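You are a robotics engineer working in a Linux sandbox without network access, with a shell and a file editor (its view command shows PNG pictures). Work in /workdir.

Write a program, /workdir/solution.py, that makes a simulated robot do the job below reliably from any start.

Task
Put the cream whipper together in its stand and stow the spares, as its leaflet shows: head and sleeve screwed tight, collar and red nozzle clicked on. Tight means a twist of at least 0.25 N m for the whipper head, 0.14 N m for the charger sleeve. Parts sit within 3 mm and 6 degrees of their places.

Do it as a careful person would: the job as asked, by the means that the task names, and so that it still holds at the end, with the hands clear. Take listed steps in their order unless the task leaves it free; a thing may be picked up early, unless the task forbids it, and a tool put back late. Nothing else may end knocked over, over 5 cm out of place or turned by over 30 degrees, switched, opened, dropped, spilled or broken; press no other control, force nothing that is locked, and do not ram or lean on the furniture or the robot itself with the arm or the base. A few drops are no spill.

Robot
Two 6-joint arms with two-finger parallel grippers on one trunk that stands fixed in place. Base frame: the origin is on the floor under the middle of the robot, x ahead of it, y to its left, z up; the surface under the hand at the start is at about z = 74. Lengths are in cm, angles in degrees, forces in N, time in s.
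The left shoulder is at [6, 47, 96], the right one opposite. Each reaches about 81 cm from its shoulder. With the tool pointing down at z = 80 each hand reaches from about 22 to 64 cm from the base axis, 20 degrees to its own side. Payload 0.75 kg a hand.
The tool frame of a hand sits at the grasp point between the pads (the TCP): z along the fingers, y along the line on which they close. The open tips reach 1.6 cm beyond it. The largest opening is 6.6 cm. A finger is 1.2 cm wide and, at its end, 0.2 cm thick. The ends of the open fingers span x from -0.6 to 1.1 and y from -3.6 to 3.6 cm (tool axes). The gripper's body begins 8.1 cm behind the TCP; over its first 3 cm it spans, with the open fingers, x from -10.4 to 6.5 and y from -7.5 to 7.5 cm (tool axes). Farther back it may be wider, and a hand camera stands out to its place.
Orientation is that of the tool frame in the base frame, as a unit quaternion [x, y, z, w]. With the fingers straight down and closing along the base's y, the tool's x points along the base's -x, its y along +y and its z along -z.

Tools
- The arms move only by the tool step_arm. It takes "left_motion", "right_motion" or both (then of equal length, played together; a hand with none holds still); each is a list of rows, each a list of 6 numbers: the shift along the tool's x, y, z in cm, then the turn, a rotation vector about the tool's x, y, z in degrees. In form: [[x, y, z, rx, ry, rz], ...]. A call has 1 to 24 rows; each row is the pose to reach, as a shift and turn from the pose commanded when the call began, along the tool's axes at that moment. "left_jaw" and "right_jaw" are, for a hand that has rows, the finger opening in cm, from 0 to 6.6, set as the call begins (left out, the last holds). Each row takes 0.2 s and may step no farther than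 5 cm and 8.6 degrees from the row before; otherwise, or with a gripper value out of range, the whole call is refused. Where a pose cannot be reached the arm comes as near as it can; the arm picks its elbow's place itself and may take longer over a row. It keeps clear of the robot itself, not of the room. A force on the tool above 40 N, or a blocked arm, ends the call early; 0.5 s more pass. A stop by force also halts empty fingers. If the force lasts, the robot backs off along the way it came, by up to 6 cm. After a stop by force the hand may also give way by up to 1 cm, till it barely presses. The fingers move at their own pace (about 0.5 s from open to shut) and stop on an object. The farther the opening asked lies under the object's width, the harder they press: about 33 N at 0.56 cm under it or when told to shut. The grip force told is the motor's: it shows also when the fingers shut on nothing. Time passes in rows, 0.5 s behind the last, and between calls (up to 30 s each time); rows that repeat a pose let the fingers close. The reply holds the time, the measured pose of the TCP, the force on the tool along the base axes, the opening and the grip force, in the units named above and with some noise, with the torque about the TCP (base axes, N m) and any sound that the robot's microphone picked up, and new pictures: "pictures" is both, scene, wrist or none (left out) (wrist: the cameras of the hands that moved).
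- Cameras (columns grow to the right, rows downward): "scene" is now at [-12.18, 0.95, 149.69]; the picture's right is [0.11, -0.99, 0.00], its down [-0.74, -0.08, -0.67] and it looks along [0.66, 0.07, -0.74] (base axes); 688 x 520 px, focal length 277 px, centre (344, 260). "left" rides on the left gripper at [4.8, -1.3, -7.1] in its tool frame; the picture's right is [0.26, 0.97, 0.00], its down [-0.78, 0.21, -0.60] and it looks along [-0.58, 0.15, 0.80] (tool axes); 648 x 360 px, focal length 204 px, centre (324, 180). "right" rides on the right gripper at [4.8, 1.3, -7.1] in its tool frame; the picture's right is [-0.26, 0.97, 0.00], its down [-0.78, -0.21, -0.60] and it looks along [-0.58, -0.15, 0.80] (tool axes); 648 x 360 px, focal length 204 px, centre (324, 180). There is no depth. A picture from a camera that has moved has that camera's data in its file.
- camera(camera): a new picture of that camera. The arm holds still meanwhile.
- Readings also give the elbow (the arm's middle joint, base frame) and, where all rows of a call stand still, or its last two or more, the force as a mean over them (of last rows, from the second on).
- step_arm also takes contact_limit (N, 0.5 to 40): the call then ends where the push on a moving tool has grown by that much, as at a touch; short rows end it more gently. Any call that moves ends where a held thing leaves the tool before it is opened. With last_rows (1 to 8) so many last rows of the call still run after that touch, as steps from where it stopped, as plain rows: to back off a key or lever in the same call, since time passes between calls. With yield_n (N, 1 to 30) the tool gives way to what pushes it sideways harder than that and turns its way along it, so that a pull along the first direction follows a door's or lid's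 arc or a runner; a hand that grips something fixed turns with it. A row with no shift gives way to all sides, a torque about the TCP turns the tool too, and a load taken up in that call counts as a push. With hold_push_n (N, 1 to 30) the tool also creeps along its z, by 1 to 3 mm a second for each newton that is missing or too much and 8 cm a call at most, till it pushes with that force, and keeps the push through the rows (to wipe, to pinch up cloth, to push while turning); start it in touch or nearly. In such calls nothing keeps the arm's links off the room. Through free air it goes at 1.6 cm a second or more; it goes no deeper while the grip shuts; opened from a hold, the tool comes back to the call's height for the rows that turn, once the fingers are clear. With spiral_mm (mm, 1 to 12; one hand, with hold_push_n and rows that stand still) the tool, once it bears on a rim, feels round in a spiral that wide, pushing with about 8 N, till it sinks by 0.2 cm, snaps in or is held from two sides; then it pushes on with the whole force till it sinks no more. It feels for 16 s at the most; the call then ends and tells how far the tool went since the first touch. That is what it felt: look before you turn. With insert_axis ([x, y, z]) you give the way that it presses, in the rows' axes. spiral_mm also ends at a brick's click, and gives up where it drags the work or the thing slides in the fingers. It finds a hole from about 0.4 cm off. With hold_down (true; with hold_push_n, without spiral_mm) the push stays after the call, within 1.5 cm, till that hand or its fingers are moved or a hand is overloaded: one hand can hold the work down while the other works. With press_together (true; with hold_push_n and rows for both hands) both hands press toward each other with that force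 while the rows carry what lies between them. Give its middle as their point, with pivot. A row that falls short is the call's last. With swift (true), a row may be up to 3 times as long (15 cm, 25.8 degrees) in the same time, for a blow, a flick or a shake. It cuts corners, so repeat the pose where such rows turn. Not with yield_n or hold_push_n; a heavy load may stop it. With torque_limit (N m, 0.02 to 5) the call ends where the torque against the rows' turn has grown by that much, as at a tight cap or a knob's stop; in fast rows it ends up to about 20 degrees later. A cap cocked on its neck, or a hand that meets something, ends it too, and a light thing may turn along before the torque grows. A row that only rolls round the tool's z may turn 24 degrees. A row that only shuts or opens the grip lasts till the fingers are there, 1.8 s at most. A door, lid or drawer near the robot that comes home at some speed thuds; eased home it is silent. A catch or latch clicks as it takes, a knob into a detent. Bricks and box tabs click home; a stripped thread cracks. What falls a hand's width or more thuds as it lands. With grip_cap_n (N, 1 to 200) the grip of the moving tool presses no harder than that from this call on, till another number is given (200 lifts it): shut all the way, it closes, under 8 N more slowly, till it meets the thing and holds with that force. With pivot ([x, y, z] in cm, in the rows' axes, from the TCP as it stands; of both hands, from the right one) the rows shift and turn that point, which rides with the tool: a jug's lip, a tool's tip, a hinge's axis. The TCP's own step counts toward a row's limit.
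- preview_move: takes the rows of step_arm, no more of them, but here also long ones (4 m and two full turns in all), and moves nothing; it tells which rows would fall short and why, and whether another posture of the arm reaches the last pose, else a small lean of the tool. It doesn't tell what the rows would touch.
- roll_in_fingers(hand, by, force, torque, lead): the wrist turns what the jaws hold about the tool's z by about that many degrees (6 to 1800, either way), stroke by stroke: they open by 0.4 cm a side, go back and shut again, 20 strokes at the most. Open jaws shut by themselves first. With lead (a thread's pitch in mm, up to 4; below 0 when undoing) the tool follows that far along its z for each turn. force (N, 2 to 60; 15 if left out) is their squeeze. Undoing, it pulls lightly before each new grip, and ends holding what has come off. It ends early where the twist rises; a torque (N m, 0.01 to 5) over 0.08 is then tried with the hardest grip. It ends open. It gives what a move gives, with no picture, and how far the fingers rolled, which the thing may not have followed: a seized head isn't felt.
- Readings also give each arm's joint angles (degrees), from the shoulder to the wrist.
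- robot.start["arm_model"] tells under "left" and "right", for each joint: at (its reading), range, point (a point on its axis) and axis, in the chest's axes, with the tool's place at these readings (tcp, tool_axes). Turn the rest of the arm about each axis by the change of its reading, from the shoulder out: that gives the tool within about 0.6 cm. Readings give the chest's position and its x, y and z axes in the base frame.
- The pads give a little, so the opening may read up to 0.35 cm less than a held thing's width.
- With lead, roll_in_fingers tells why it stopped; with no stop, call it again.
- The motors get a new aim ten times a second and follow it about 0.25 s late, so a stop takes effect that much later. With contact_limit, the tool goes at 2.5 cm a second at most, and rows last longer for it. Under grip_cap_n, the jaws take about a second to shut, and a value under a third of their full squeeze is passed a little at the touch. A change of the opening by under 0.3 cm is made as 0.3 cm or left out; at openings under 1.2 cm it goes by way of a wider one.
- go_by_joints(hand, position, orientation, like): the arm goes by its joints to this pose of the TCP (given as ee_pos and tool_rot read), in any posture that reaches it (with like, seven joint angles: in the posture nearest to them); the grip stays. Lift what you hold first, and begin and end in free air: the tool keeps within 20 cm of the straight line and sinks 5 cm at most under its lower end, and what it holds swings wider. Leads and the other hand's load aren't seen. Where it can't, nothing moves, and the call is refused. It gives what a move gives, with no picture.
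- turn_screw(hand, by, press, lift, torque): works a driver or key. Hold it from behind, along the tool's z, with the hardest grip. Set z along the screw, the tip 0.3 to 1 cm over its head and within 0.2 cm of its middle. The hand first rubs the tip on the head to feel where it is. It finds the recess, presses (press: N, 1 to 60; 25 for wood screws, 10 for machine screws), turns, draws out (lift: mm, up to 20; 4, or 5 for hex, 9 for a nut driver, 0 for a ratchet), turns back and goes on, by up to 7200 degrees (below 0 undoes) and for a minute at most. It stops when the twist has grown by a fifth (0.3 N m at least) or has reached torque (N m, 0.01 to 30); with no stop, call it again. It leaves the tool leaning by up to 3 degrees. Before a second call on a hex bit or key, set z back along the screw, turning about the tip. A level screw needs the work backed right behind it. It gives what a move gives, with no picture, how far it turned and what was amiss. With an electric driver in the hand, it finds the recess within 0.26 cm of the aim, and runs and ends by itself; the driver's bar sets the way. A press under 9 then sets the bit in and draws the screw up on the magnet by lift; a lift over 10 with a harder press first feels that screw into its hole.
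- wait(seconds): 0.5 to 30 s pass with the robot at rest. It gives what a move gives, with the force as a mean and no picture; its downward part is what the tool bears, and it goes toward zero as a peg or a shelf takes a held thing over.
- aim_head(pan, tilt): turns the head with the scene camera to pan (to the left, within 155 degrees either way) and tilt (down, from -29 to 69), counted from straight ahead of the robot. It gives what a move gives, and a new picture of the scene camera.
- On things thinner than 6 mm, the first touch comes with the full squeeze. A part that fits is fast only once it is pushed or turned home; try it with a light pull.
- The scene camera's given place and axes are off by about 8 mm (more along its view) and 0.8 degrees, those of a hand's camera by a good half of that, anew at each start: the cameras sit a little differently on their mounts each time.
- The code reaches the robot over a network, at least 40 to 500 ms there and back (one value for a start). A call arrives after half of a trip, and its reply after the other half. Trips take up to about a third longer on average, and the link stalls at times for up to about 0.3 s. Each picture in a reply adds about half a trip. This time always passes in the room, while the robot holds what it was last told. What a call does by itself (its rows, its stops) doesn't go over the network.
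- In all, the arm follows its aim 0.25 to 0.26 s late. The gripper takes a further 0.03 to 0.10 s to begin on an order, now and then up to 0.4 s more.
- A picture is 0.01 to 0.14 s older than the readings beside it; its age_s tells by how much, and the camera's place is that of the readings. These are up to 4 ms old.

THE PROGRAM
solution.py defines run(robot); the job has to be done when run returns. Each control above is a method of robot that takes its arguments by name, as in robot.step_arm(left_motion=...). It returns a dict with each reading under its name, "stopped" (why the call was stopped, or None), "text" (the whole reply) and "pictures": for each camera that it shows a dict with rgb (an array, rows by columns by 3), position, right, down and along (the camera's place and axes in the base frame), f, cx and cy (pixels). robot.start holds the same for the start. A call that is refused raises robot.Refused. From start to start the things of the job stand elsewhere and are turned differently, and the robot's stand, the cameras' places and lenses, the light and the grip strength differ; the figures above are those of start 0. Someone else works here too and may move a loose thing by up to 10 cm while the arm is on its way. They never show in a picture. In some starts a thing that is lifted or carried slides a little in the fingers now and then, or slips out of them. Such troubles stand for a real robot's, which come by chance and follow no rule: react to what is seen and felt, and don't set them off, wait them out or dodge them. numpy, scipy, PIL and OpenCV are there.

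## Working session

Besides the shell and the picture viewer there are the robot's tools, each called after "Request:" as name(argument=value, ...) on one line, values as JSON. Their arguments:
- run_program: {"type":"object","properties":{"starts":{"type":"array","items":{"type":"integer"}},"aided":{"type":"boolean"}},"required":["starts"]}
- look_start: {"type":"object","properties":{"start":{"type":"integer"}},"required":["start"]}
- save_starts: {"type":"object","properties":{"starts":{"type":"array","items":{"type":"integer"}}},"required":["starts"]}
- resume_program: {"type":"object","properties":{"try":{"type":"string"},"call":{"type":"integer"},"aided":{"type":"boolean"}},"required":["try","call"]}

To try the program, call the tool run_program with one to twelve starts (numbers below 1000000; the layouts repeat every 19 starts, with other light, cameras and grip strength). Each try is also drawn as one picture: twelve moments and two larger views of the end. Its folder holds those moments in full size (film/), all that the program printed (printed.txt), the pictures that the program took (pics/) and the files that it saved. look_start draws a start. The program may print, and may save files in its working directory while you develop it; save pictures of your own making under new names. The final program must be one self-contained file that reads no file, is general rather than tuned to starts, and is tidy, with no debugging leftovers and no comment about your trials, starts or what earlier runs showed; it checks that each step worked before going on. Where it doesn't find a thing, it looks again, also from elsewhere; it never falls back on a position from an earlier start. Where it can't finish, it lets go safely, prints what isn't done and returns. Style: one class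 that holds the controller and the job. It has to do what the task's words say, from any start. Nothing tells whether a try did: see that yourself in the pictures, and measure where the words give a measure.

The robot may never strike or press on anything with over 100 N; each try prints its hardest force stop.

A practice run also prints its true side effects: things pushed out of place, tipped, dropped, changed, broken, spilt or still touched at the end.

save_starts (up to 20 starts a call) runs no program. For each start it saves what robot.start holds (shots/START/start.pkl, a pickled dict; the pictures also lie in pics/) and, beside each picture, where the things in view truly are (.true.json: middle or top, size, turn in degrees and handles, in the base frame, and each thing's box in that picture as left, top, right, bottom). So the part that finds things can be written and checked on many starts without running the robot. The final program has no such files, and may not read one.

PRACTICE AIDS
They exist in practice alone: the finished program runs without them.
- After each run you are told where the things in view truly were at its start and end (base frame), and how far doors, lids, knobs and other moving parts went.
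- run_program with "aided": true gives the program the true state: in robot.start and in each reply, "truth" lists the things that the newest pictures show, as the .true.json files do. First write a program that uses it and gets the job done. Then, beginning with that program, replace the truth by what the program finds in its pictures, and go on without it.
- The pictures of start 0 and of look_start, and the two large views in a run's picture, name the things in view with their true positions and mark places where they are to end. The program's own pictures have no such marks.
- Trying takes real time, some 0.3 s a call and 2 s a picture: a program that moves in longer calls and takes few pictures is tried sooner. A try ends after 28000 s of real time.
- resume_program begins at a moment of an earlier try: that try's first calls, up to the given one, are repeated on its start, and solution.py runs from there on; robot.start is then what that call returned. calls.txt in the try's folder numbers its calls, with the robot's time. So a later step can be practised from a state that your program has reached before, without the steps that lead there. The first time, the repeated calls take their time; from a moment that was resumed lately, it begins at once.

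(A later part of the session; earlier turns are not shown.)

```bash
cd /workdir && ls dev dev/src && wc -l dev/src/* && cat dev/build.sh && cat solution.py
```

```text
dev:
__pycache__
ba0.py
base0.py
build.sh
cal
cal_1.pkl
calall.py
choose_survey.py
close_1.pkl
close_1b.pkl
close_1c.pkl
dbg.py
det.py
dims.py
ed.py
finger.py
fit0.py
gone.py
judge.py
kin0.py
lab.py
layouts.py
lg
lib0.py
mc.py
model2.py
model3.py
mont.py
off.py
pl.py
pl2.py
plot.py
prof.py
replay.py
rt.py
runner.py
sagfit.py
sagfit2.py
sn.py
src
src_037
state_a.pkl
state_b.pkl
state_c0.pkl
state_c1.pkl
state_c2.pkl
state_c3.pkl
state_d0.pkl
state_d1.pkl
state_d2.pkl
state_d3.pkl
state_d4.pkl
state_d5.pkl
state_d6.pkl
state_e.pkl
state_f.pkl
state_g.pkl
state_h.pkl
state_i.pkl
stats.py
sv
sv.py
tr.py
truecal.py
util.py
whip.py

dev/src:
00_head.py
05_geom.py
07_shapes.py
08_parts.py
09_kinds.py
10_arm.py
20_plan.py
30_calib.py
40_vision.py
45_find.py
50_hands.py
    64 dev/src/00_head.py
    85 dev/src/05_geom.py
    45 dev/src/07_shapes.py
    30 dev/src/08_parts.py
    58 dev/src/09_kinds.py
   207 dev/src/10_arm.py
   132 dev/src/20_plan.py
   186 dev/src/30_calib.py
   119 dev/src/40_vision.py
   405 dev/src/45_find.py
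   471 dev/src/50_hands.py
  1802 total
#!/bin/sh
cd /workdir/dev; cat src/*.py > whip.py
import sys;sys.path.insert(0,'/workdir/dev')
from runner import *
def run(robot): main(robot)
```

```bash
cd /workdir && cat dev/src/00_head* dev/src/05_geom* dev/src/07_shapes* dev/src/08_parts* dev/src/09_kinds*
```

```text
"""Puts a cream whipper together in its stand and stows the spares, with two soft arms.

Lengths are in cm, angles in degrees, forces in N.  A pose is a pair (position, rotation matrix).
A part's own frame has its origin in the middle of its foot and its z along its axis.
"""
from contextlib import suppress
from itertools import product
from types import SimpleNamespace as Record

import cv2
import numpy as np
from scipy.spatial.transform import Rotation

X, Y, Z = np.eye(3)
DOWN = np.diag([-1.0, 1.0, -1.0])
NUDGES = np.vstack([np.zeros(6), np.eye(6)])
TABLE = 74.0
TABLETOP = TABLE * Z, np.eye(3)
FAINT = 0.012
TINT_AXES = np.float32([[1 / 3, 1, 0], [1 / 3, -1, -1], [1 / 3, 0, 1]])

# ---------------------------------------------------------------- the robot
UPPER_ARM = np.array([5.955, 0.0, 30.0])
FOREARM = 30.0
HAND = 19.975
JOINT_LOW = np.array([-100, -95, 20, -168, 12, -170.0])
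JOINT_HIGH = np.array([125, 68, 165, 168, 121, 170.0])
ERROR_SPREAD = [1.5, 0.4, 0.4, 4, 4, 4, 0.02, 0.02, 0.02, 0.12, 0.12, 0.12, 0.4, 0.4, 0.3, 0.25, 0.25, 0.01]
STIFFNESS = np.array([43, 265, 227, 78, 37, 10.4])
JOINT_SCATTER = np.array([0.06, 0.03, 0.07, 0, 0, 0.03])
DEAD_BAND = np.array([0.29, 0.66, 0.36, 0.13, 0.09, 0.37])
MOUNTS = {"left": ([4.842, -1.303, -7.035], [-31.19, -24.02, 72.40]),
          "right": ([4.825, 1.377, -7.204], [-25.72, -33.39, 100.83])}
# Straight pieces of a finger's outline: both ends (y counts from the jaw), the bright side, samples.
FINGER_EDGES = [([-0.238, 0.024, 1.2], [-2.415, 0.630, -4.8], 1, 14),
                ([0.7, -0.005, 1.487], [0.1, -0.005, 1.487], 1, 4),
                ([1.7, 2.085, -2.8], [0.892, 0.326, 1.2], 1, 12),
                ([1.0, 0.717, -5.662], [1.5, 0.717, -5.662], -1, 5),
                ([1.737, 0.666, -5.15], [1.116, 0.600, -4.5], -1, 5)]
# Convex pieces of a finger by their corners: z, distance from the jaw, half width.
FINGER_PIECES = [[(1.49, 0, 0.49), (1.49, 0.2, 0.49), (-5, 0.65, 2.84), (-4.4, 2.8, 1.68)],
                 [(z, out, half) for z, half in ((-4.1, 1.6), (-4.9, 2.4), (-5.5, 2.65), (-6.4, 2.3))
                  for out in (0.6, 3.2)] + [(-8.1, 0.8, 1.7), (-8.1, 3.4, 1.7)]]
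WIDE = 6.6
ROOM = 0.8
PAD = np.array([0.33, 0, 1.1])
# Balls that cover the gripper's body in the tool frame: x, y, z, radius.
BODY_BALLS = ([(x, y, -9.5, 1.7) for x in (-1.7, 2.3) for y in (-6.3, -3.8, -1.3, 1.3, 3.8, 6.3)]
              + [(5.1, y, -7.6, 1.7) for y in (-1.3, 1.3)]
              + [(x, y, z, 2.3) for x, z in ((-7.2, -11.6), (-9.7, -11.2), (-4.8, -14)) for y in (-1, 1)]
              + [(0, 0, z, 3.4) for z in (-12.5, -16, -20)])
PARKED = np.array([0.0, -35, 115, 0, 90, 0])
SURVEY = {"left": [[-14, -4, 116, 26, 76, -98], [2, -24, 132, 6, 74, -82], [14, -2, 114, -34, 48, -138],
                   [48, -20, 134, -46, 50, -68], [60, -16, 130, -44, 70, -42], [70, 44, 46, -42, 88, -116],
                   [50, 48, 34, 18, 102, 52], [72, -6, 118, -22, 60, 88], [-10, -8, 116, 40, 42, 126]],
          "right": [[-6, -38, 154, 58, 20, 120], [-4, 4, 110, 28, 38, 140], [-4, 16, 96, 58, 62, 58],
                    [30, 32, 62, 44, 82, 58], [80, 34, 64, -44, 80, 104], [62, -26, 134, -34, 72, -22],
                    [34, -14, 134, -36, 20, -128], [64, 44, 38, -24, 90, -114], [38, 16, 88, -38, 74, -138],
                    [20, 28, 68, 8, 90, -70], [22, -20, 124, -24, 54, -68]]}
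# A grip's tilts against a part's axis, and its spins about that axis.
TILTS = np.arange(-150, 151, 10.0)
SPINS = np.arange(0, 360, 10.0)
# The heights above its place on the table at which a part and the hand around it need room.
ON_TABLE = (0, 1.5, 3)


def turn(vector):
    """The rotation matrix of a rotation vector, or of many."""
    return Rotation.from_rotvec(np.array(vector, float), degrees=True).as_matrix()


def turn_of(matrix):
    """The rotation vector of a rotation matrix, or of many."""
    return Rotation.from_matrix(matrix).as_rotvec(degrees=True)


def about(axis, angle):
    """Rotation matrices about one unit axis by any array of angles."""
    angle = np.radians(angle)[..., None, None]
    cross = np.array([[0, -axis[2], axis[1]], [axis[2], 0, -axis[0]], [-axis[1], axis[0], 0]])
    return np.eye(3) + np.sin(angle) * cross + (1 - np.cos(angle)) * (cross @ cross)


def norm(vectors):
    return np.sqrt(np.sum(np.square(vectors), axis=-1))


def unit(vectors):
    return vectors / np.maximum(norm(vectors), 1e-9)[..., None]


def angle_between(a, b):
    return np.degrees(np.arccos(np.clip(np.sum(unit(a) * unit(b), axis=-1), -1, 1)))


def heading(vector):
    return np.degrees(np.arctan2(vector[..., 1], vector[..., 0]))


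def swing(a, b):
    """The least rotation that takes direction a to direction b."""
    axis = np.cross(a, b)
    if norm(axis) < 1e-6:
        axis = np.cross(a, X if abs(a[0]) < 0.8 else Y)
    return turn(unit(axis) * angle_between(a, b))


def compose(a, b):
    """Pose b, given in the frame of pose a, in the frame that a is given in."""
    return a[0] + (a[1] @ np.asarray(b[0], float)[..., None])[..., 0], a[1] @ b[1]


def inverse(pose):
    back = np.swapaxes(pose[1], -1, -2)
    return -(back @ pose[0][..., None])[..., 0], back


def disc(radius, step):
    """Level shifts on a grid, up to a radius."""
    ticks = np.arange(-int(radius / step), int(radius / step) + 1) * step
    shifts = np.array(list(product(ticks, ticks, [0.0])))
    return shifts[norm(shifts) <= radius]


def project(view, points):
    """Pixels of points in a picture; what lies behind the camera lands far outside."""
    local = (points - view.pose[0]) @ view.pose[1]
    return local[..., :2] / np.maximum(local[..., 2:], 1e-3) * view.f + view.centre


def rays(view, pixels):
    flat = (pixels - view.centre) / view.f
    return unit(np.concatenate([flat, np.ones_like(flat[..., :1])], -1) @ view.pose[1].T)


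def sample(image, pixels):
    """An image's values between its pixels, for any array of places."""
    flat = np.clip(pixels.reshape(-1, 2), -9, 9999).astype(np.float32)
    padded = np.concatenate([flat, np.zeros((256 - len(flat) % 256, 2), np.float32)])
    values = cv2.remap(image, padded.reshape(-1, 256, 2), None, cv2.INTER_LINEAR,
                       borderMode=cv2.BORDER_REPLICATE)
    return values.reshape(len(padded), -1)[:len(flat)].reshape(pixels.shape[:-1] + image.shape[2:])


def peak(curves, index):
    """The place of each curve's peak near the given index, finer than its samples."""
    index = np.clip(index, 1, curves.shape[1] - 2)
    before, at, after = (curves[np.arange(len(curves)), index + k] for k in (-1, 0, 1))
    return index + np.clip(0.5 * (before - after) / np.minimum(before - 2 * at + after, -1e-9), -1, 1)


def lathe(*outline, bore=0.0, mouths="", at=(0, 0)):
    """A turned piece: its outline by (z, radius) from the foot up, and the ends at which a bore opens."""
    z, r = np.array([(outline[0][0], 0), *outline, (outline[-1][0], 0)], float).T
    return Record(z=z, r=r, bore=bore, mouths=mouths, at=np.array([*at, 0.0]),
                  top=np.array([*at, z[-1]]), bound=np.hypot(r.max(), np.ptp(z) / 2))


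def shape_of(*pieces, plate=None, extra=(), weight=0.0):
    """A shape of turned pieces, maybe on a plate (half length, half width, height), with its edges worked out.

    rims are points on fixed edges: place, tangent, and the normals of both faces.  flanks are
    rings (axis point, radius, outward and upward part of the normal) that an outline may touch."""
    rims, flanks, solids = [], [], list(extra)
    for piece in pieces:
        z, r = piece.z, piece.r
        normals = unit(np.column_stack([np.diff(z), -np.diff(r)]))
        rings = [(z[k], r[k], normals[k - 1], normals[k]) for k in range(1, len(z) - 1)]
        rings += [(z[end], piece.bore, normals[end], (-1, 0))
                  for end, mouth in ((0, "foot"), (-1, "top")) if mouth in piece.mouths]
        spacing = 0.1 + 0.07 * piece.bound
        for height, radius, *faces in rings:
            for out in about(Z, np.linspace(0, 360, int(6.3 * radius / spacing) + 4, endpoint=False)) @ X:
                rims.append([piece.at + radius * out + height * Z, np.cross(Z, out),
                             *(face[0] * out + face[1] * Z for face in faces)])
        for k in np.flatnonzero(np.diff(z) > 0):
            count = int((z[k + 1] - z[k]) / spacing + 0.7)
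            flanks += [(*piece.at[:2], z[k] + share * (z[k + 1] - z[k]), r[k] + share * (r[k + 1] - r[k]), *normals[k])
                       for share in (np.arange(count) + 0.5) / count]
            solids.append((*piece.at[:2], z[k], z[k + 1], 0, 0, max(r[k:k + 2])))
    if plate:
        solids.append((0, 0, 0, plate[2], *plate[:2], 0))
        for out, height in product((X, Y, -X, -Y), (0, plate[2])):
            along = np.cross(Z, out)
            rims += [[(out + share * along) * plate + height * Z, along, out, Z if height else -Z]
                     for share in np.linspace(-0.9, 0.9, int(3 * abs(along @ plate)))]
    ring = about(Z, np.arange(15, 360, 30)) @ X
    corners = np.vstack([[x, y, z] + np.sign(ring) * [half_x, half_y, 0] + radius * ring
                         for x, y, *levels, half_x, half_y, radius in solids for z in levels])
    knobs = [solid for solid in solids if solid[0] or solid[1]]
    height, span = corners[:, 2].max(), norm(corners[:, :2]).max()
    return Record(pieces=pieces, plate=plate, rims=np.array(rims), flanks=np.reshape(flanks, (-1, 6)), solids=solids,
                  corners=corners, height=height, span=span, bound=np.hypot(span, height / 2), weight=weight,
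                  knobs=knobs)


ATTITUDES = np.array([swing(Z, unit(lean + Z)) @ about(Z, roll) @ DOWN
                      for lean in disc(1.3, 0.3) for roll in np.arange(0, 360, 20)])

# ---------------------------------------------------------------- the things
CUP = lathe((1.4, 3.45), (3.4, 3.45), bore=3.17, mouths="top", at=(-6.5, 0))
TUBES = [lathe((1.4, 1.27), (4.6, 1.27), bore=1.05, mouths="top", at=(x, 2.6)) for x in (1.07, 5.07, 9.07)]
PEGS = [lathe((1.4, 0.39), (2.25, 0.39), at=(x, -2.6)) for x in (2.55, 7.57)]
INLET = lathe((2.4, 1.2), (5.2, 1.2), bore=1.0, mouths="top", at=(1.47, 0))
OUTLET = lathe((2.4, 0.69), (3.4, 0.69), bore=0.39, mouths="top", at=(-1.75, 0))
STAND = shape_of(CUP, *TUBES, *PEGS, plate=(11.2, 5.2, 1.35))
FLASK = shape_of(lathe((0, 2.7), (0.12, 2.92), (0.35, 3), (9.1, 3), (9.8, 2.52), (11.5, 2.52), bore=2.23, mouths="top"),
                 weight=3.0)
SEAL = shape_of(lathe((0, 2.0), (0.8, 2.1), (0.8, 2.5), (1.1, 2.5), bore=1.68, mouths="top foot"))
HEAD = shape_of(lathe((0, 3), (2.4, 3)), INLET, OUTLET, extra=[(0, 3.7, 0, 2.8, 0, 0.75, 0.4)])
PIN = shape_of(lathe((0, 0.25), (0.88, 0.25), (0.88, 0.6), (1.7, 0.6)))
COLLAR = shape_of(lathe((0, 1.05), (2.03, 1.05), (2.03, 0.45), (2.65, 0.45), (2.8, 0.33), bore=0.8, mouths="foot"))
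NOZZLE = shape_of(lathe((0, 0.84), (1.15, 0.84), (2.2, 0.5), (2.57, 0.5), bore=0.6, mouths="foot"))
CHARGER = shape_of(lathe((0, 0.43), (0.7, 0.43), (1.6, 0.9), (5.8, 0.9), (6.3, 0.56), (6.5, 0.15)))
SLEEVE = shape_of(lathe((0, 1.55), (5.78, 1.55), (6, 1.3), bore=1.32, mouths="foot"))
BLOCK = shape_of(*[lathe((1, 1.38), (4, 1.38), bore=1.08, mouths="top", at=(x, 0)) for x in (-8, -4, 0, 4)],
                 lathe((1, 0.7), (2, 0.7), at=(8.45, 0)), plate=(11, 2.5, 1))
BOTTLE = shape_of(lathe((0, 2.4), (10, 2.4), (12.8, 1.2), (15, 1.2), (15, 1.45), (16, 1.45), bore=0.8, mouths="top"))
JIGGER = shape_of(lathe((0, 1.75), (3.4, 0.8), (7.5, 2.05), bore=1.9, mouths="top"))
LEAFLET = shape_of(plate=(15.2, 21, 0.1), extra=[(-0.3 * deep, 0, -deep - 4, 0, 15.2 - 0.9 * deep, 21, 0)
                                                 for deep in (0, 4, 8, 12)])
UNSEEN = shape_of(extra=[(55, -15, 0, 16.5, 35, 75, 0), (76.5, -15, 0, 27, 13.5, 75, 0)])
OFF_MAP = shape_of(extra=[(55, -75, 0, 16.5, 35, 20, 0)])
DECK = shape_of(extra=[(0, 0, 3, 10.2, 18.3, 62, 0), (6, 47, 10, 20, 0, 0, 9), (6, -47, 10, 20, 0, 0, 9)])

# Each kind's shape, its tint against the table (brightness, red, blue), how well its edges usually match,
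# how many there are, and the tilts at which it can rest.
KINDS = {name: Record(shape=shape, tint=np.array(tint), score=score, count=count, rests=rests)
         for name, shape, tint, score, count, rests in [
    ("block", BLOCK, (-0.2, 0.25, -0.5), 0.42, 1, [0]),
    ("stand", STAND, (-1.25, 0.04, -0.06), 0.4, 1, [0]),
    ("brown bottle", BOTTLE, (-1.45, 0.3, -0.35), 0.45, 1, [0]),
    ("yellow bottle", BOTTLE, (-0.95, 0.2, -1.1), 0.35, 1, [0]),
    ("blue bottle", BOTTLE, (-1.15, 0, 0.3), 0.35, 1, [0]),
    ("jigger", JIGGER, (-1, 0.2, -1.1), 0.5, 1, [0]),
    ("flask", FLASK, (-0.4, 0, 0), 0.58, 1, [0]),
    ("head", HEAD, (-1, 0, 0), 0.55, 1, [0]),
    ("seal", SEAL, (-0.3, 0.55, -0.5), 0.7, 1, [0, 180]),
    ("red nozzle", NOZZLE, (-0.8, 1.05, -0.2), 0.5, 1, [105, 0]),
    ("blue nozzle", NOZZLE, (-1, -0.4, 0.5), 0.55, 1, [0, 105]),
    ("clear bottle", BOTTLE, (-0.4, 0, -0.05), 0.32, 1, [0]),
    ("sleeve", SLEEVE, (0.1, 0, 0), 0.55, 1, [90, 0, 180]),
    ("charger", CHARGER, (-0.5, 0, 0), 0.55, 4, [0, 90]),
    ("pin", PIN, (-0.7, 0.25, -0.8), 0.4, 1, [0, 90, 180]),
    ("collar", COLLAR, (-0.3, 0, 0), 0.35, 1, [90, 0]),
    ("white nozzle", NOZZLE, (-0.2, 0, 0), 0.38, 1, [0, 105])]}
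# Each part's width between the fingers, the squeeze, and where it may be pinched, the best place first
# (height on the part, depth along the fingers, offset from its axis).
GRIPS = {name: Record(width=width, open=min(width + ROOM, WIDE), force=force, pinches=pinches)
         for name, width, force, *pinches in [
    ("flask", 5.04, 200, (10.8, 1.0)),
    ("seal", 0.95, 15, (0.95, 1.1, 2.09), (0.95, 1.1, -2.09)),
    ("head", 6.0, 200, (1.3, 0.9)),
    ("pin", 1.2, 200, (1.3, 1.15), (1.1, 1.35)),
    ("collar", 2.1, 200, (1.2, 1.05), (1.2, 1.3)),
    ("charger", 1.8, 200, (5.0, 0.8), (5.0, 1.25), (3.6, 1.25), (2.3, 1.25)),
    ("sleeve", 3.1, 200, (4.7, 0.85), (5.0, 1.25), (3.0, 1.2), (1.2, 1.2)),
    *[(colour + " nozzle", 1.68, 200, (0.85, 1.15), (0.8, 1.33)) for colour in ("red", "white", "blue")]]}
# The leaflet's steps.  seat is the place of the part's foot on its host.  Above the seat, the part hangs free at
# clear, may bear on a rim at rim, and is surely in below caught.  slack is its play to the sides.
STEPS = [Record(**{"clear": rim, "click": False, "press": None, "thread": None, **more},
                rises=(more.get("lowest", 0.1), rim, more.get("clear", rim) + 2.2),
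                number=number, kind=kind, host=host, seat=np.array(seat), rim=rim, caught=caught, slack=slack)
         for number, (kind, host, seat, rim, caught, slack, more) in enumerate([
    ("flask", "stand", CUP.at + 1.4 * Z, 2.0, 1.2, 0.2, {}),
    ("seal", "flask", 10.7 * Z, 0.8, 0.62, 0.2, {"lowest": 0.7, "press": (1.1, 4.0)}),
    ("head", "flask", 10.2 * Z, 1.6, 1.1, 0.16,
     {"thread": Record(pitch=0.233, twist=0.25, press=32, lift=2.5, across=(2.65, 5.11))}),
    ("pin", "head", OUTLET.top - 0.88 * Z, 0.88, 0.55, 0.13, {}),
    ("collar", "head", OUTLET.at + 2.6 * Z, 0.82, 0.5, 0.11, {"clear": 1.65, "click": True, "press": (2.03, 1.3)}),
    ("red nozzle", "head", OUTLET.at + 4.65 * Z, 0.8, 0.5, 0.15, {"click": True, "press": (2.5, 0.5)}),
    ("charger", "head", INLET.at + 2.4 * Z, 1.6, 0.7, 0.3, {"clear": 2.8}),
    ("sleeve", "head", INLET.top - 1.4 * Z, 1.4, 0.95, 0.11,
     {"clear": 5.1, "thread": Record(pitch=0.15, twist=0.14, press=19, lift=0, across=None)}),
    ("white nozzle", "stand", PEGS[0].at + 1.4 * Z, 0.85, 0.45, 0.18, {}),
    ("blue nozzle", "stand", PEGS[1].at + 1.4 * Z, 0.85, 0.45, 0.18, {}),
    *[("charger", "stand", tube.at + 1.4 * Z, 2.0, 0.9, 0.3, {"clear": 3.2}) for tube in TUBES]])]
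TURNS = 3
LEVELS = {"stand": TABLE, "flask": TABLE + 1.4, "head": TABLE + 11.6}
# The table as a map, at a height at which every part has some body.
CELL = 0.2
GROUND = np.stack(np.meshgrid(np.arange(20, 78, CELL), np.arange(-58, 56, CELL), TABLE + 0.9), -1)[:, :, 0]
```

```bash
cd /workdir && cat dev/src/10_arm* dev/src/20_plan*
```

```text
class Whipper:
    """The controller of both arms and the job that they do."""

    def __init__(self, robot):
        self.robot = robot
        self.reply = robot.start
        self.arms = []
        for name, side in (("left", -1), ("right", 1)):
            arm = Record(name=name, side=side, shoulder=np.array([6.0, -47.0 * side, 96.0]),
                         errors=np.zeros(18), mount=np.zeros(6), push=np.zeros(6), point=np.zeros(3),
                         jaw=WIDE, held=None, grip=None, width=0.0)
            self.read(arm)
            arm.aim = self.forward(arm, arm.q + self.lead(arm, arm.q))
            self.arms.append(arm)
        self.things = [Record(kind="deck", shape=DECK, pose=TABLETOP, host=None)]
        self.unknown = []
        self.inland = []
        self.doubtful = []
        self.lost = []
        self.snaps = 0
        self.last_seen = {}
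        self.mounted = {}
        self.chance = np.random.default_rng(0)

    # ------------------------------------------------------------ kinematics
    @staticmethod
    def chain(arm, q):
        """Elbow, wrist, tool position and tool rotation, seen from the shoulder, for joint angles (..., 6)."""
        q = np.moveaxis(np.asarray(q, float), -1, 0)
        waist = about(Z, arm.side * q[0])
        elbow = waist @ about(Y, q[1]) @ UPPER_ARM
        forearm = waist @ about(Y, q[1] + q[2])
        wrist = elbow + FOREARM * forearm[..., 2]
        tool = forearm @ about(Z, arm.side * q[3]) @ about(Y, q[4]) @ about(Z, arm.side * q[5])
        return elbow, wrist, wrist + HAND * tool[..., 2], tool

    def forward(self, arm, q):
        """Where the robot takes its tool to be at these joint readings."""
        place, rotation = self.chain(arm, q)[2:]
        return arm.shoulder + place, rotation

    @staticmethod
    def footing(arm, errors):
        """Where an arm truly stands.  Its errors are those of six joints, the camera's mount and the footing."""
        return arm.shoulder + errors[..., 12:15], turn(errors[..., 15:])

    def tool(self, arm, q=None, errors=None):
        """Where the tool truly is at these joint readings."""
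        errors = arm.errors if errors is None else errors
        return compose(self.footing(arm, errors), self.chain(arm, (arm.q if q is None else q) + errors[..., :6])[2:])

    def joints_for(self, arm, pose):
        """The joint readings that truly put the tool at a pose, or at many."""
        pose = compose(inverse(self.footing(arm, arm.errors)), pose)
        wrist = pose[0] - HAND * pose[1][..., 2]
        upper = norm(UPPER_ARM)
        span = np.clip(norm(wrist), 1.0, upper + FOREARM - 1e-6)
        slope = np.degrees(np.arctan2(norm(wrist[..., :2]), wrist[..., 2]))
        first = slope - np.degrees(np.arccos((upper ** 2 + span ** 2 - FOREARM ** 2) / (2 * upper * span)))
        second = slope + np.degrees(np.arccos((FOREARM ** 2 + span ** 2 - upper ** 2) / (2 * FOREARM * span)))
        first = first - angle_between(UPPER_ARM, Z)
        rest = np.swapaxes(about(Z, heading(wrist)) @ about(Y, second), -1, -2) @ pose[1]
        return np.stack([arm.side * heading(wrist), first, second - first, arm.side * heading(rest[..., 2]),
                         angle_between(rest[..., 2], Z), arm.side * heading(rest[..., 2, :] * [-1, 1, 1])],
                        -1) - arm.errors[:6]

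    @staticmethod
    def leeway(q):
        """How far joint angles lie inside the range in which the arm works well."""
        return np.minimum(q - JOINT_LOW, JOINT_HIGH - q).min(-1)

    # ------------------------------------------------------------ moving
    def read(self, arm):
        """Takes the joint angles from the last reply, sharpened by the finer reading of the tool's pose."""
        q = np.delete(np.array(self.reply[arm.name + "_joint angles"], float), 2)
        place, rotation = self.forward(arm, q + 0.1 * NUDGES)
        told = Rotation.from_quat(self.reply[arm.name + "_tool_rot"]).as_matrix()
        miss = np.hstack([5 * (place - self.reply[arm.name + "_ee_pos"]), 0.5 * turn_of(rotation @ told.T)])
        slope = (miss[1:] - miss[0]) / 0.1
        arm.q = q - np.linalg.solve(slope @ slope.T + np.eye(6), slope @ miss[0])
        arm.opening = self.reply[arm.name + "_opening"]

    def call(self, control, **arguments):
        try:
            reply = getattr(self.robot, control)(**arguments)
        except self.robot.Refused as refusal:
            raise RuntimeError(f"the robot refused a call: {refusal}") from refusal
        if "left_ee_pos" in reply:
            self.reply = reply
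            for arm in self.arms:
                self.read(arm)
        self.snaps += any("heard" in line and "snap" in line for line in reply["text"].split("\n"))
        return reply

    def lead(self, arm, q, push=np.zeros(6)):
        """How far the soft joints have to be aimed ahead to bear their weight and to push.

        push is a force and a torque (N m) along the base axes, at the arm's point of work."""
        elbow, wrist, place, rotation = self.chain(arm, (q + arm.errors[:6])[..., None, :] + 0.01 * NUDGES)
        push = np.asarray(push)[..., None, :]
        work = (0.06 * elbow[..., 2] + 0.08 * wrist[..., 2] + 0.4 * rotation[..., 2, 2]
                + 0.01 * ((place + rotation @ arm.point) * push[..., :3]).sum(-1))
        if arm.held:
            work += 0.01 * arm.held.shape.weight * place[..., 2]
        turned = 0.5 * np.cross(rotation[..., :1, :, :], rotation, axis=-2).sum(-1)
        work += (turned * push[..., 3:]).sum(-1)
        return np.degrees(np.degrees(work[..., 1:] - work[..., :1]) / 0.01 / STIFFNESS)

    def play(self, arm, aims, **options):
        """Sends tool poses as rows, with more between where a step is too long.  Tells whether all ran as asked."""
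        poses = [arm.aim]
        for pose in zip(*aims):
            shift, rotation = pose[0] - poses[-1][0], turn_of(pose[1] @ poses[-1][1].T)
            count = int(max(norm(shift) / 4.9, norm(rotation) / 8.4)) + 1
            poses += [(pose[0] - share * shift, turn(-share * rotation) @ pose[1])
                      for share in np.arange(count)[::-1] / count]
        for first in range(1, len(poses), 24):
            chunk = poses[first:first + 24]
            rows = [[*shift, *turn_of(rotation)] for shift, rotation in (compose(inverse(arm.aim), each) for each in chunk)]
            reply = self.call("step_arm", **{arm.name + "_motion": np.array(rows).tolist()}, **options)
            arm.aim = chunk[-1]
            if reply["stopped"] or "short by" in reply["text"]:
                arm.aim, arm.push = self.forward(arm, arm.q + self.lead(arm, arm.q)), np.zeros(6)
            if arm.held and ("left the tool" in reply["text"] or arm.opening < 0.3 * arm.width):
                thing, arm.held = arm.held, None
                self.forget(thing, self.tool(arm)[0])
                raise RuntimeError(f"the {thing.kind} slipped out of the fingers")
            if arm.aim is not chunk[-1]:
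                return False
        return True

    def follow(self, arm, path, push=None, **options):
        """Drives the joint readings along a path, leading each joint by its friction's dead band.

        With a push the arm is in touch, and the push grows to that on the way.  Without one it ends in
        free air, where what remains of the error tells what the motors truly aim at.  They take up a new
        aim only after a clear step, so the last rows step within the shoulder's dead band."""
        path = np.atleast_2d(path)
        pushes = np.linspace(arm.push, np.zeros(6) if push is None else push, len(path) + 1)[1:]
        lean = np.clip(np.diff(np.vstack([arm.q, path]), axis=0) / 0.01, -1, 1)
        aims = path + lean * DEAD_BAND + self.lead(arm, path, pushes)
        if push is None:
            rest = aims[-1] - lean[-1] * DEAD_BAND * [1, 1, 1, 0, 0, 1]
            aims = np.vstack([aims, aims[-1], rest + np.outer([0.35, -0.1], NUDGES[2]) * np.copysign(1, lean[-1, 1])])
        arm.push = pushes[-1]
        ran = self.play(arm, self.forward(arm, aims), **options)
        if ran and push is None:
            miss = np.clip(path[-1] - arm.q, -3, 3)
            arm.aim = self.forward(arm, aims[-1] - miss * np.clip(np.abs(miss), 0.35, 0.6))
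        return ran

    def pace(self, arm, path, speed):
        """Rows along a dense joint path: gentle at both ends, and no longer than speed (cm a row) between."""
        place, rotation = self.forward(arm, path)
        turned = norm(turn_of(np.swapaxes(rotation[:-1], 1, 2) @ rotation[1:]))
        effort = np.max([norm(np.diff(place, axis=0)) / speed, turned / min(6.8, 4 * speed),
                         np.abs(np.diff(path, axis=0)).max(1) / 10], axis=0)
        clock = np.concatenate([[0], np.cumsum(effort + 1e-9)])
        count = int(np.ceil(clock[-1] + min(1.5, clock[-1])))
        steps = np.minimum(1, np.minimum(0.6 * np.arange(1, count + 1), 0.3 * np.arange(count, 0, -1) + 0.05))
        ticks = np.cumsum(steps) / steps.sum() * clock[-1]
        return np.stack([np.interp(ticks, clock, angles) for angles in path.T], 1)

    def line(self, arm, start, end, count=12):
        """Joint readings along the straight way between two tool poses."""
        share = np.linspace(0, 1, count)[:, None]
        return self.joints_for(arm, (start[0] + share * (end[0] - start[0]),
                                     turn(share * turn_of(end[1] @ start[1].T)) @ start[1]))

    def slide(self, arm, pose, speed=1.0, push=None, **options):
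        """Moves the tool straight to a pose."""
        path = self.line(arm, self.tool(arm), pose)
        if self.leeway(path[1:]).min() < min(-8, self.leeway(path[0])) or np.abs(np.diff(path, axis=0)).max() > 90:
            raise RuntimeError(f"the {arm.name} arm can't make a straight move")
        goal = self.sparing(arm, path[-1])
        path = np.where(goal == arm.q, goal, path + np.linspace(0, goal - path[-1], len(path)))
        return self.follow(arm, self.pace(arm, path, speed), push, **options)

    def sparing(self, arm, goal):
        """A posture that brings the point of work to the same place, but spares sticky joints small moves."""
        place, rotation = self.tool(arm, goal + 0.01 * NUDGES)
        place = place + rotation @ arm.point
        slope = np.hstack([(place[1:] - place[0]) * [1, 1, 0.5], 0.07 * turn_of(rotation[1:] @ rotation[0].T)]) / 0.01
        choices = []
        for still in product((False, True), (False, True), (False, True), [False], [False], (False, True)):
            still = np.array(still)
            q = np.where(still, arm.q, goal)
            q[~still] -= np.linalg.lstsq(slope[~still].T, (q - goal) @ slope, rcond=0.01)[0]
            choices.append((np.sum(((q - goal) @ slope) ** 2) + np.sum(JOINT_SCATTER[~still] ** 2), q))
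        return min(choices, key=lambda choice: choice[0])[1]

    def settle(self, arm, pose, within=0.05, tries=5):
        """Nudges the tool in free air until it rests at a pose; its height counts less."""
        for tried in range(tries):
            place, rotation = self.tool(arm)
            miss = place - pose[0] + (rotation - pose[1]) @ arm.point
            if norm(miss * [1, 1, 0.4]) < within * (1 + tried / 3) and norm(turn_of(rotation @ pose[1].T)) < 1.5:
                break
            self.slide(arm, pose)

    def set_jaw(self, arm, opening, force=200, rows=2):
        """Opens or shuts the fingers while the arm holds still."""
        arm.jaw = float(np.clip(opening, 0, WIDE))
        still = np.tile(arm.aim[0], (rows, 1)), np.tile(arm.aim[1], (rows, 1, 1))
        self.play(arm, still, grip_cap_n=force, **{arm.name + "_jaw": arm.jaw})

    # ------------------------------------------------------------ keeping clear
    @staticmethod
    def hand_balls(opening):
        """Balls over the fingers and the gripper's body, in the tool frame."""
        balls = []
        for depth in (0, 0.5, 1.1, 1.8, 2.6, 3.5, 4.5, 5.5, 6.6, 8.0):
            wedge = min(depth, 6.8)
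            for out, half in ((0.1 * wedge, 0.5 + 0.34 * wedge), (0.2 + 0.44 * wedge, 0.5 + 0.24 * wedge)):
                across = (-half, 0, half) if depth < 3 else np.linspace(-half, half, 4)
                balls += [(0.33 + x, side * (opening / 2 + out), 1.52 - depth, 0.03 * depth)
                          for x in across for side in (-1, 1)]
        return np.array(balls + BODY_BALLS)

    def load_balls(self, thing, grip):
        """Balls over a held thing, in the tool frame."""
        shape = thing.shape
        heights = np.linspace(0, shape.height, 2 + int(shape.height / 1.5))
        rim = about(Z, np.arange(0, 360, 45)) @ X * shape.span
        points = (rim[:, None] + np.outer(heights, Z)).reshape(-1, 3)
        return np.column_stack([grip[0] + points @ grip[1].T, np.zeros(len(points))])

    def arm_balls(self, arm, q, on_tool):
        """Centres (postures, balls, 3) and radii of the balls over a whole arm."""
        elbow, wrist, place, rotation = self.chain(arm, np.atleast_2d(q) + arm.errors[:6])
        foot = self.footing(arm, arm.errors)
        share = np.linspace(0, 0.88, 7)[:, None]
        centres = np.concatenate([place[:, None] + on_tool[:, :3] @ np.swapaxes(rotation, 1, 2),
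                                  elbow[:, None] + share * (wrist - elbow)[:, None]], 1)
        return foot[0] + centres @ foot[1].T, np.concatenate([on_tool[:, 3], np.full(len(share), 3.8)])

    @staticmethod
    def distance_to(thing, points, knobs_only=False):
        """How far points lie outside the solids of a thing, or just those beside its axis."""
        local = (points - thing.pose[0]) @ thing.pose[1]
        least = np.full(points.shape[:-1], 99.0)
        for x, y, low, high, half_x, half_y, radius in thing.shape.knobs if knobs_only else thing.shape.solids:
            over_x, over_y = np.abs(local[..., 0] - x) - half_x, np.abs(local[..., 1] - y) - half_y
            aside = (np.hypot(np.maximum(over_x, 0), np.maximum(over_y, 0))
                     + np.minimum(np.maximum(over_x, over_y), 0) - radius)
            above = np.maximum(low - local[..., 2], local[..., 2] - high)
            least = np.minimum(least, np.hypot(np.maximum(aside, 0), np.maximum(above, 0))
                               + np.minimum(np.maximum(aside, above), 0))
        return least

    def gaps(self, arm, q, opening=None, work=None, partner=None):
        """The gaps (up to 5 cm) between an arm with its load and each thing around, by thing and posture.

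        With a part to work on, that part doesn't count, the fingertips may graze the table, and
        gaps count for less the farther they are from the fingers."""
        on_tool = self.hand_balls(arm.opening if opening is None else opening)
        if arm.held and not work:
            on_tool = np.vstack([on_tool, self.load_balls(arm.held, arm.grip)])
        centres, radii = self.arm_balls(arm, q, on_tool)
        bulk = np.minimum(radii, 1.8) * bool(work)

        def least(gaps):
            return ((np.minimum(gaps, 5.0) + 0.35 * bulk) / (1 + 1.6 * bulk)).min(-1)

        heights, far = centres[..., 2] - TABLE - radii, np.full(len(centres), least(5.0))
        rows = [least(np.where(bool(work) & (radii < 0.1), np.maximum(8 * heights, 0.14 + 0.3 * heights), heights))]
        for thing in self.things + self.unknown:
            near = norm(centres - self.middle(thing)) < thing.shape.bound + radii + 5
            rows.append(far)
            if near.any() and thing is not arm.held:
                distances = np.full(near.shape, 99.0)
                distances[near] = self.distance_to(thing, centres[near], thing is work)
                rows[-1] = least(distances - radii)
        if partner:
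            theirs, their_radii = self.arm_balls(partner, partner.q, np.array([(0, 0, -2, 6), (-2, 0, -11, 11)]))
            for centre, radius in zip(theirs[0], their_radii):
                near = norm(centres[:, 0] - centre).min() < 40
                rows.append(least(norm(centres - centre) - radii - radius) if near else far)
        return np.array(rows)

    def clearance(self, arm, q, opening=None, work=None):
        return self.gaps(arm, q, opening, work).min(0)

    def partner(self, arm):
        return self.arms[arm.side < 0]

    @staticmethod
    def middle(thing):
        return thing.pose[0] + thing.pose[1][:, 2] * thing.shape.height / 2

    def route(self, arm, goal):
        """A joint path to a posture that keeps a margin from each thing, or near its ends the room it has there."""
        ends = np.array([arm.q, goal])
        room = self.gaps(arm, ends, partner=self.partner(arm)) - 0.25
        room = np.minimum(room, np.maximum(room.min(0), 1))[:, None]

        def leg(a, b, margin):
            path = np.linspace(a, b, 2 + int((np.abs(b - a) / [1.5, 1.5, 2, 4, 4, 8]).max()))
            away = (np.abs(path[:, None] - ends) * [1, 1, 1, 0.3, 0.3, 0.1]).max(2)
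            needed = np.minimum(margin, (room + 0.12 * away).min(2))
            for stride in (5, 1):
                if (self.gaps(arm, path[::stride], partner=self.partner(arm)) < needed[:, ::stride]).any():
                    return None
            return path

        def raised(q, rise, back):
            return np.clip(q + [0, -back, back - rise, 0, rise, 0], JOINT_LOW + 1, JOINT_HIGH - 1)

        detours = [[]] + [[raised(ends.mean(0), rise, rise / 2)] for rise in (8, 16, 26)]
        detours += [[raised(arm.q, rise, back), raised(goal, rise, back)]
                    for rise, back in ((8, 8), (16, 14), (26, 24), (20, 40), (40, 40))]
        detours += [[raised(q, *self.chance.uniform([0, -5], 45)) + self.chance.normal(size=6) * [8, 0, 0, 0, 0, 0]
                     for q in ends] for _ in range(60)]
        for margin, stops in product((2.5, 1.0), detours):
            stops, legs = [arm.q, *stops, goal], []
            while len(legs) < len(stops) - 1 and (not legs or legs[-1] is not None):
                legs.append(leg(stops[len(legs)], stops[len(legs) + 1], margin))
            if legs[-1] is not None:
                return np.vstack(legs)
        raise RuntimeError(f"no free way for the {arm.name} arm")

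    def travel(self, arm, goal):
        """Takes an arm through free air to a posture, with the other arm out of the way."""
        if goal is not PARKED:
            self.park(self.partner(arm))
        for speed in (3.5, 2.0, 1.2):
            ran = self.follow(arm, self.pace(arm, self.route(arm, np.array(goal, float)), speed))
            if ran and np.abs(arm.q - goal).max() < 4:
                return
            if self.reply["stopped"]:
                self.lift(arm, 5)
                break
        raise RuntimeError(f"the {arm.name} arm is held up on its way")

    def park(self, arm):
        if np.abs(arm.q - PARKED).max() > 5:
            self.travel(arm, PARKED)
```

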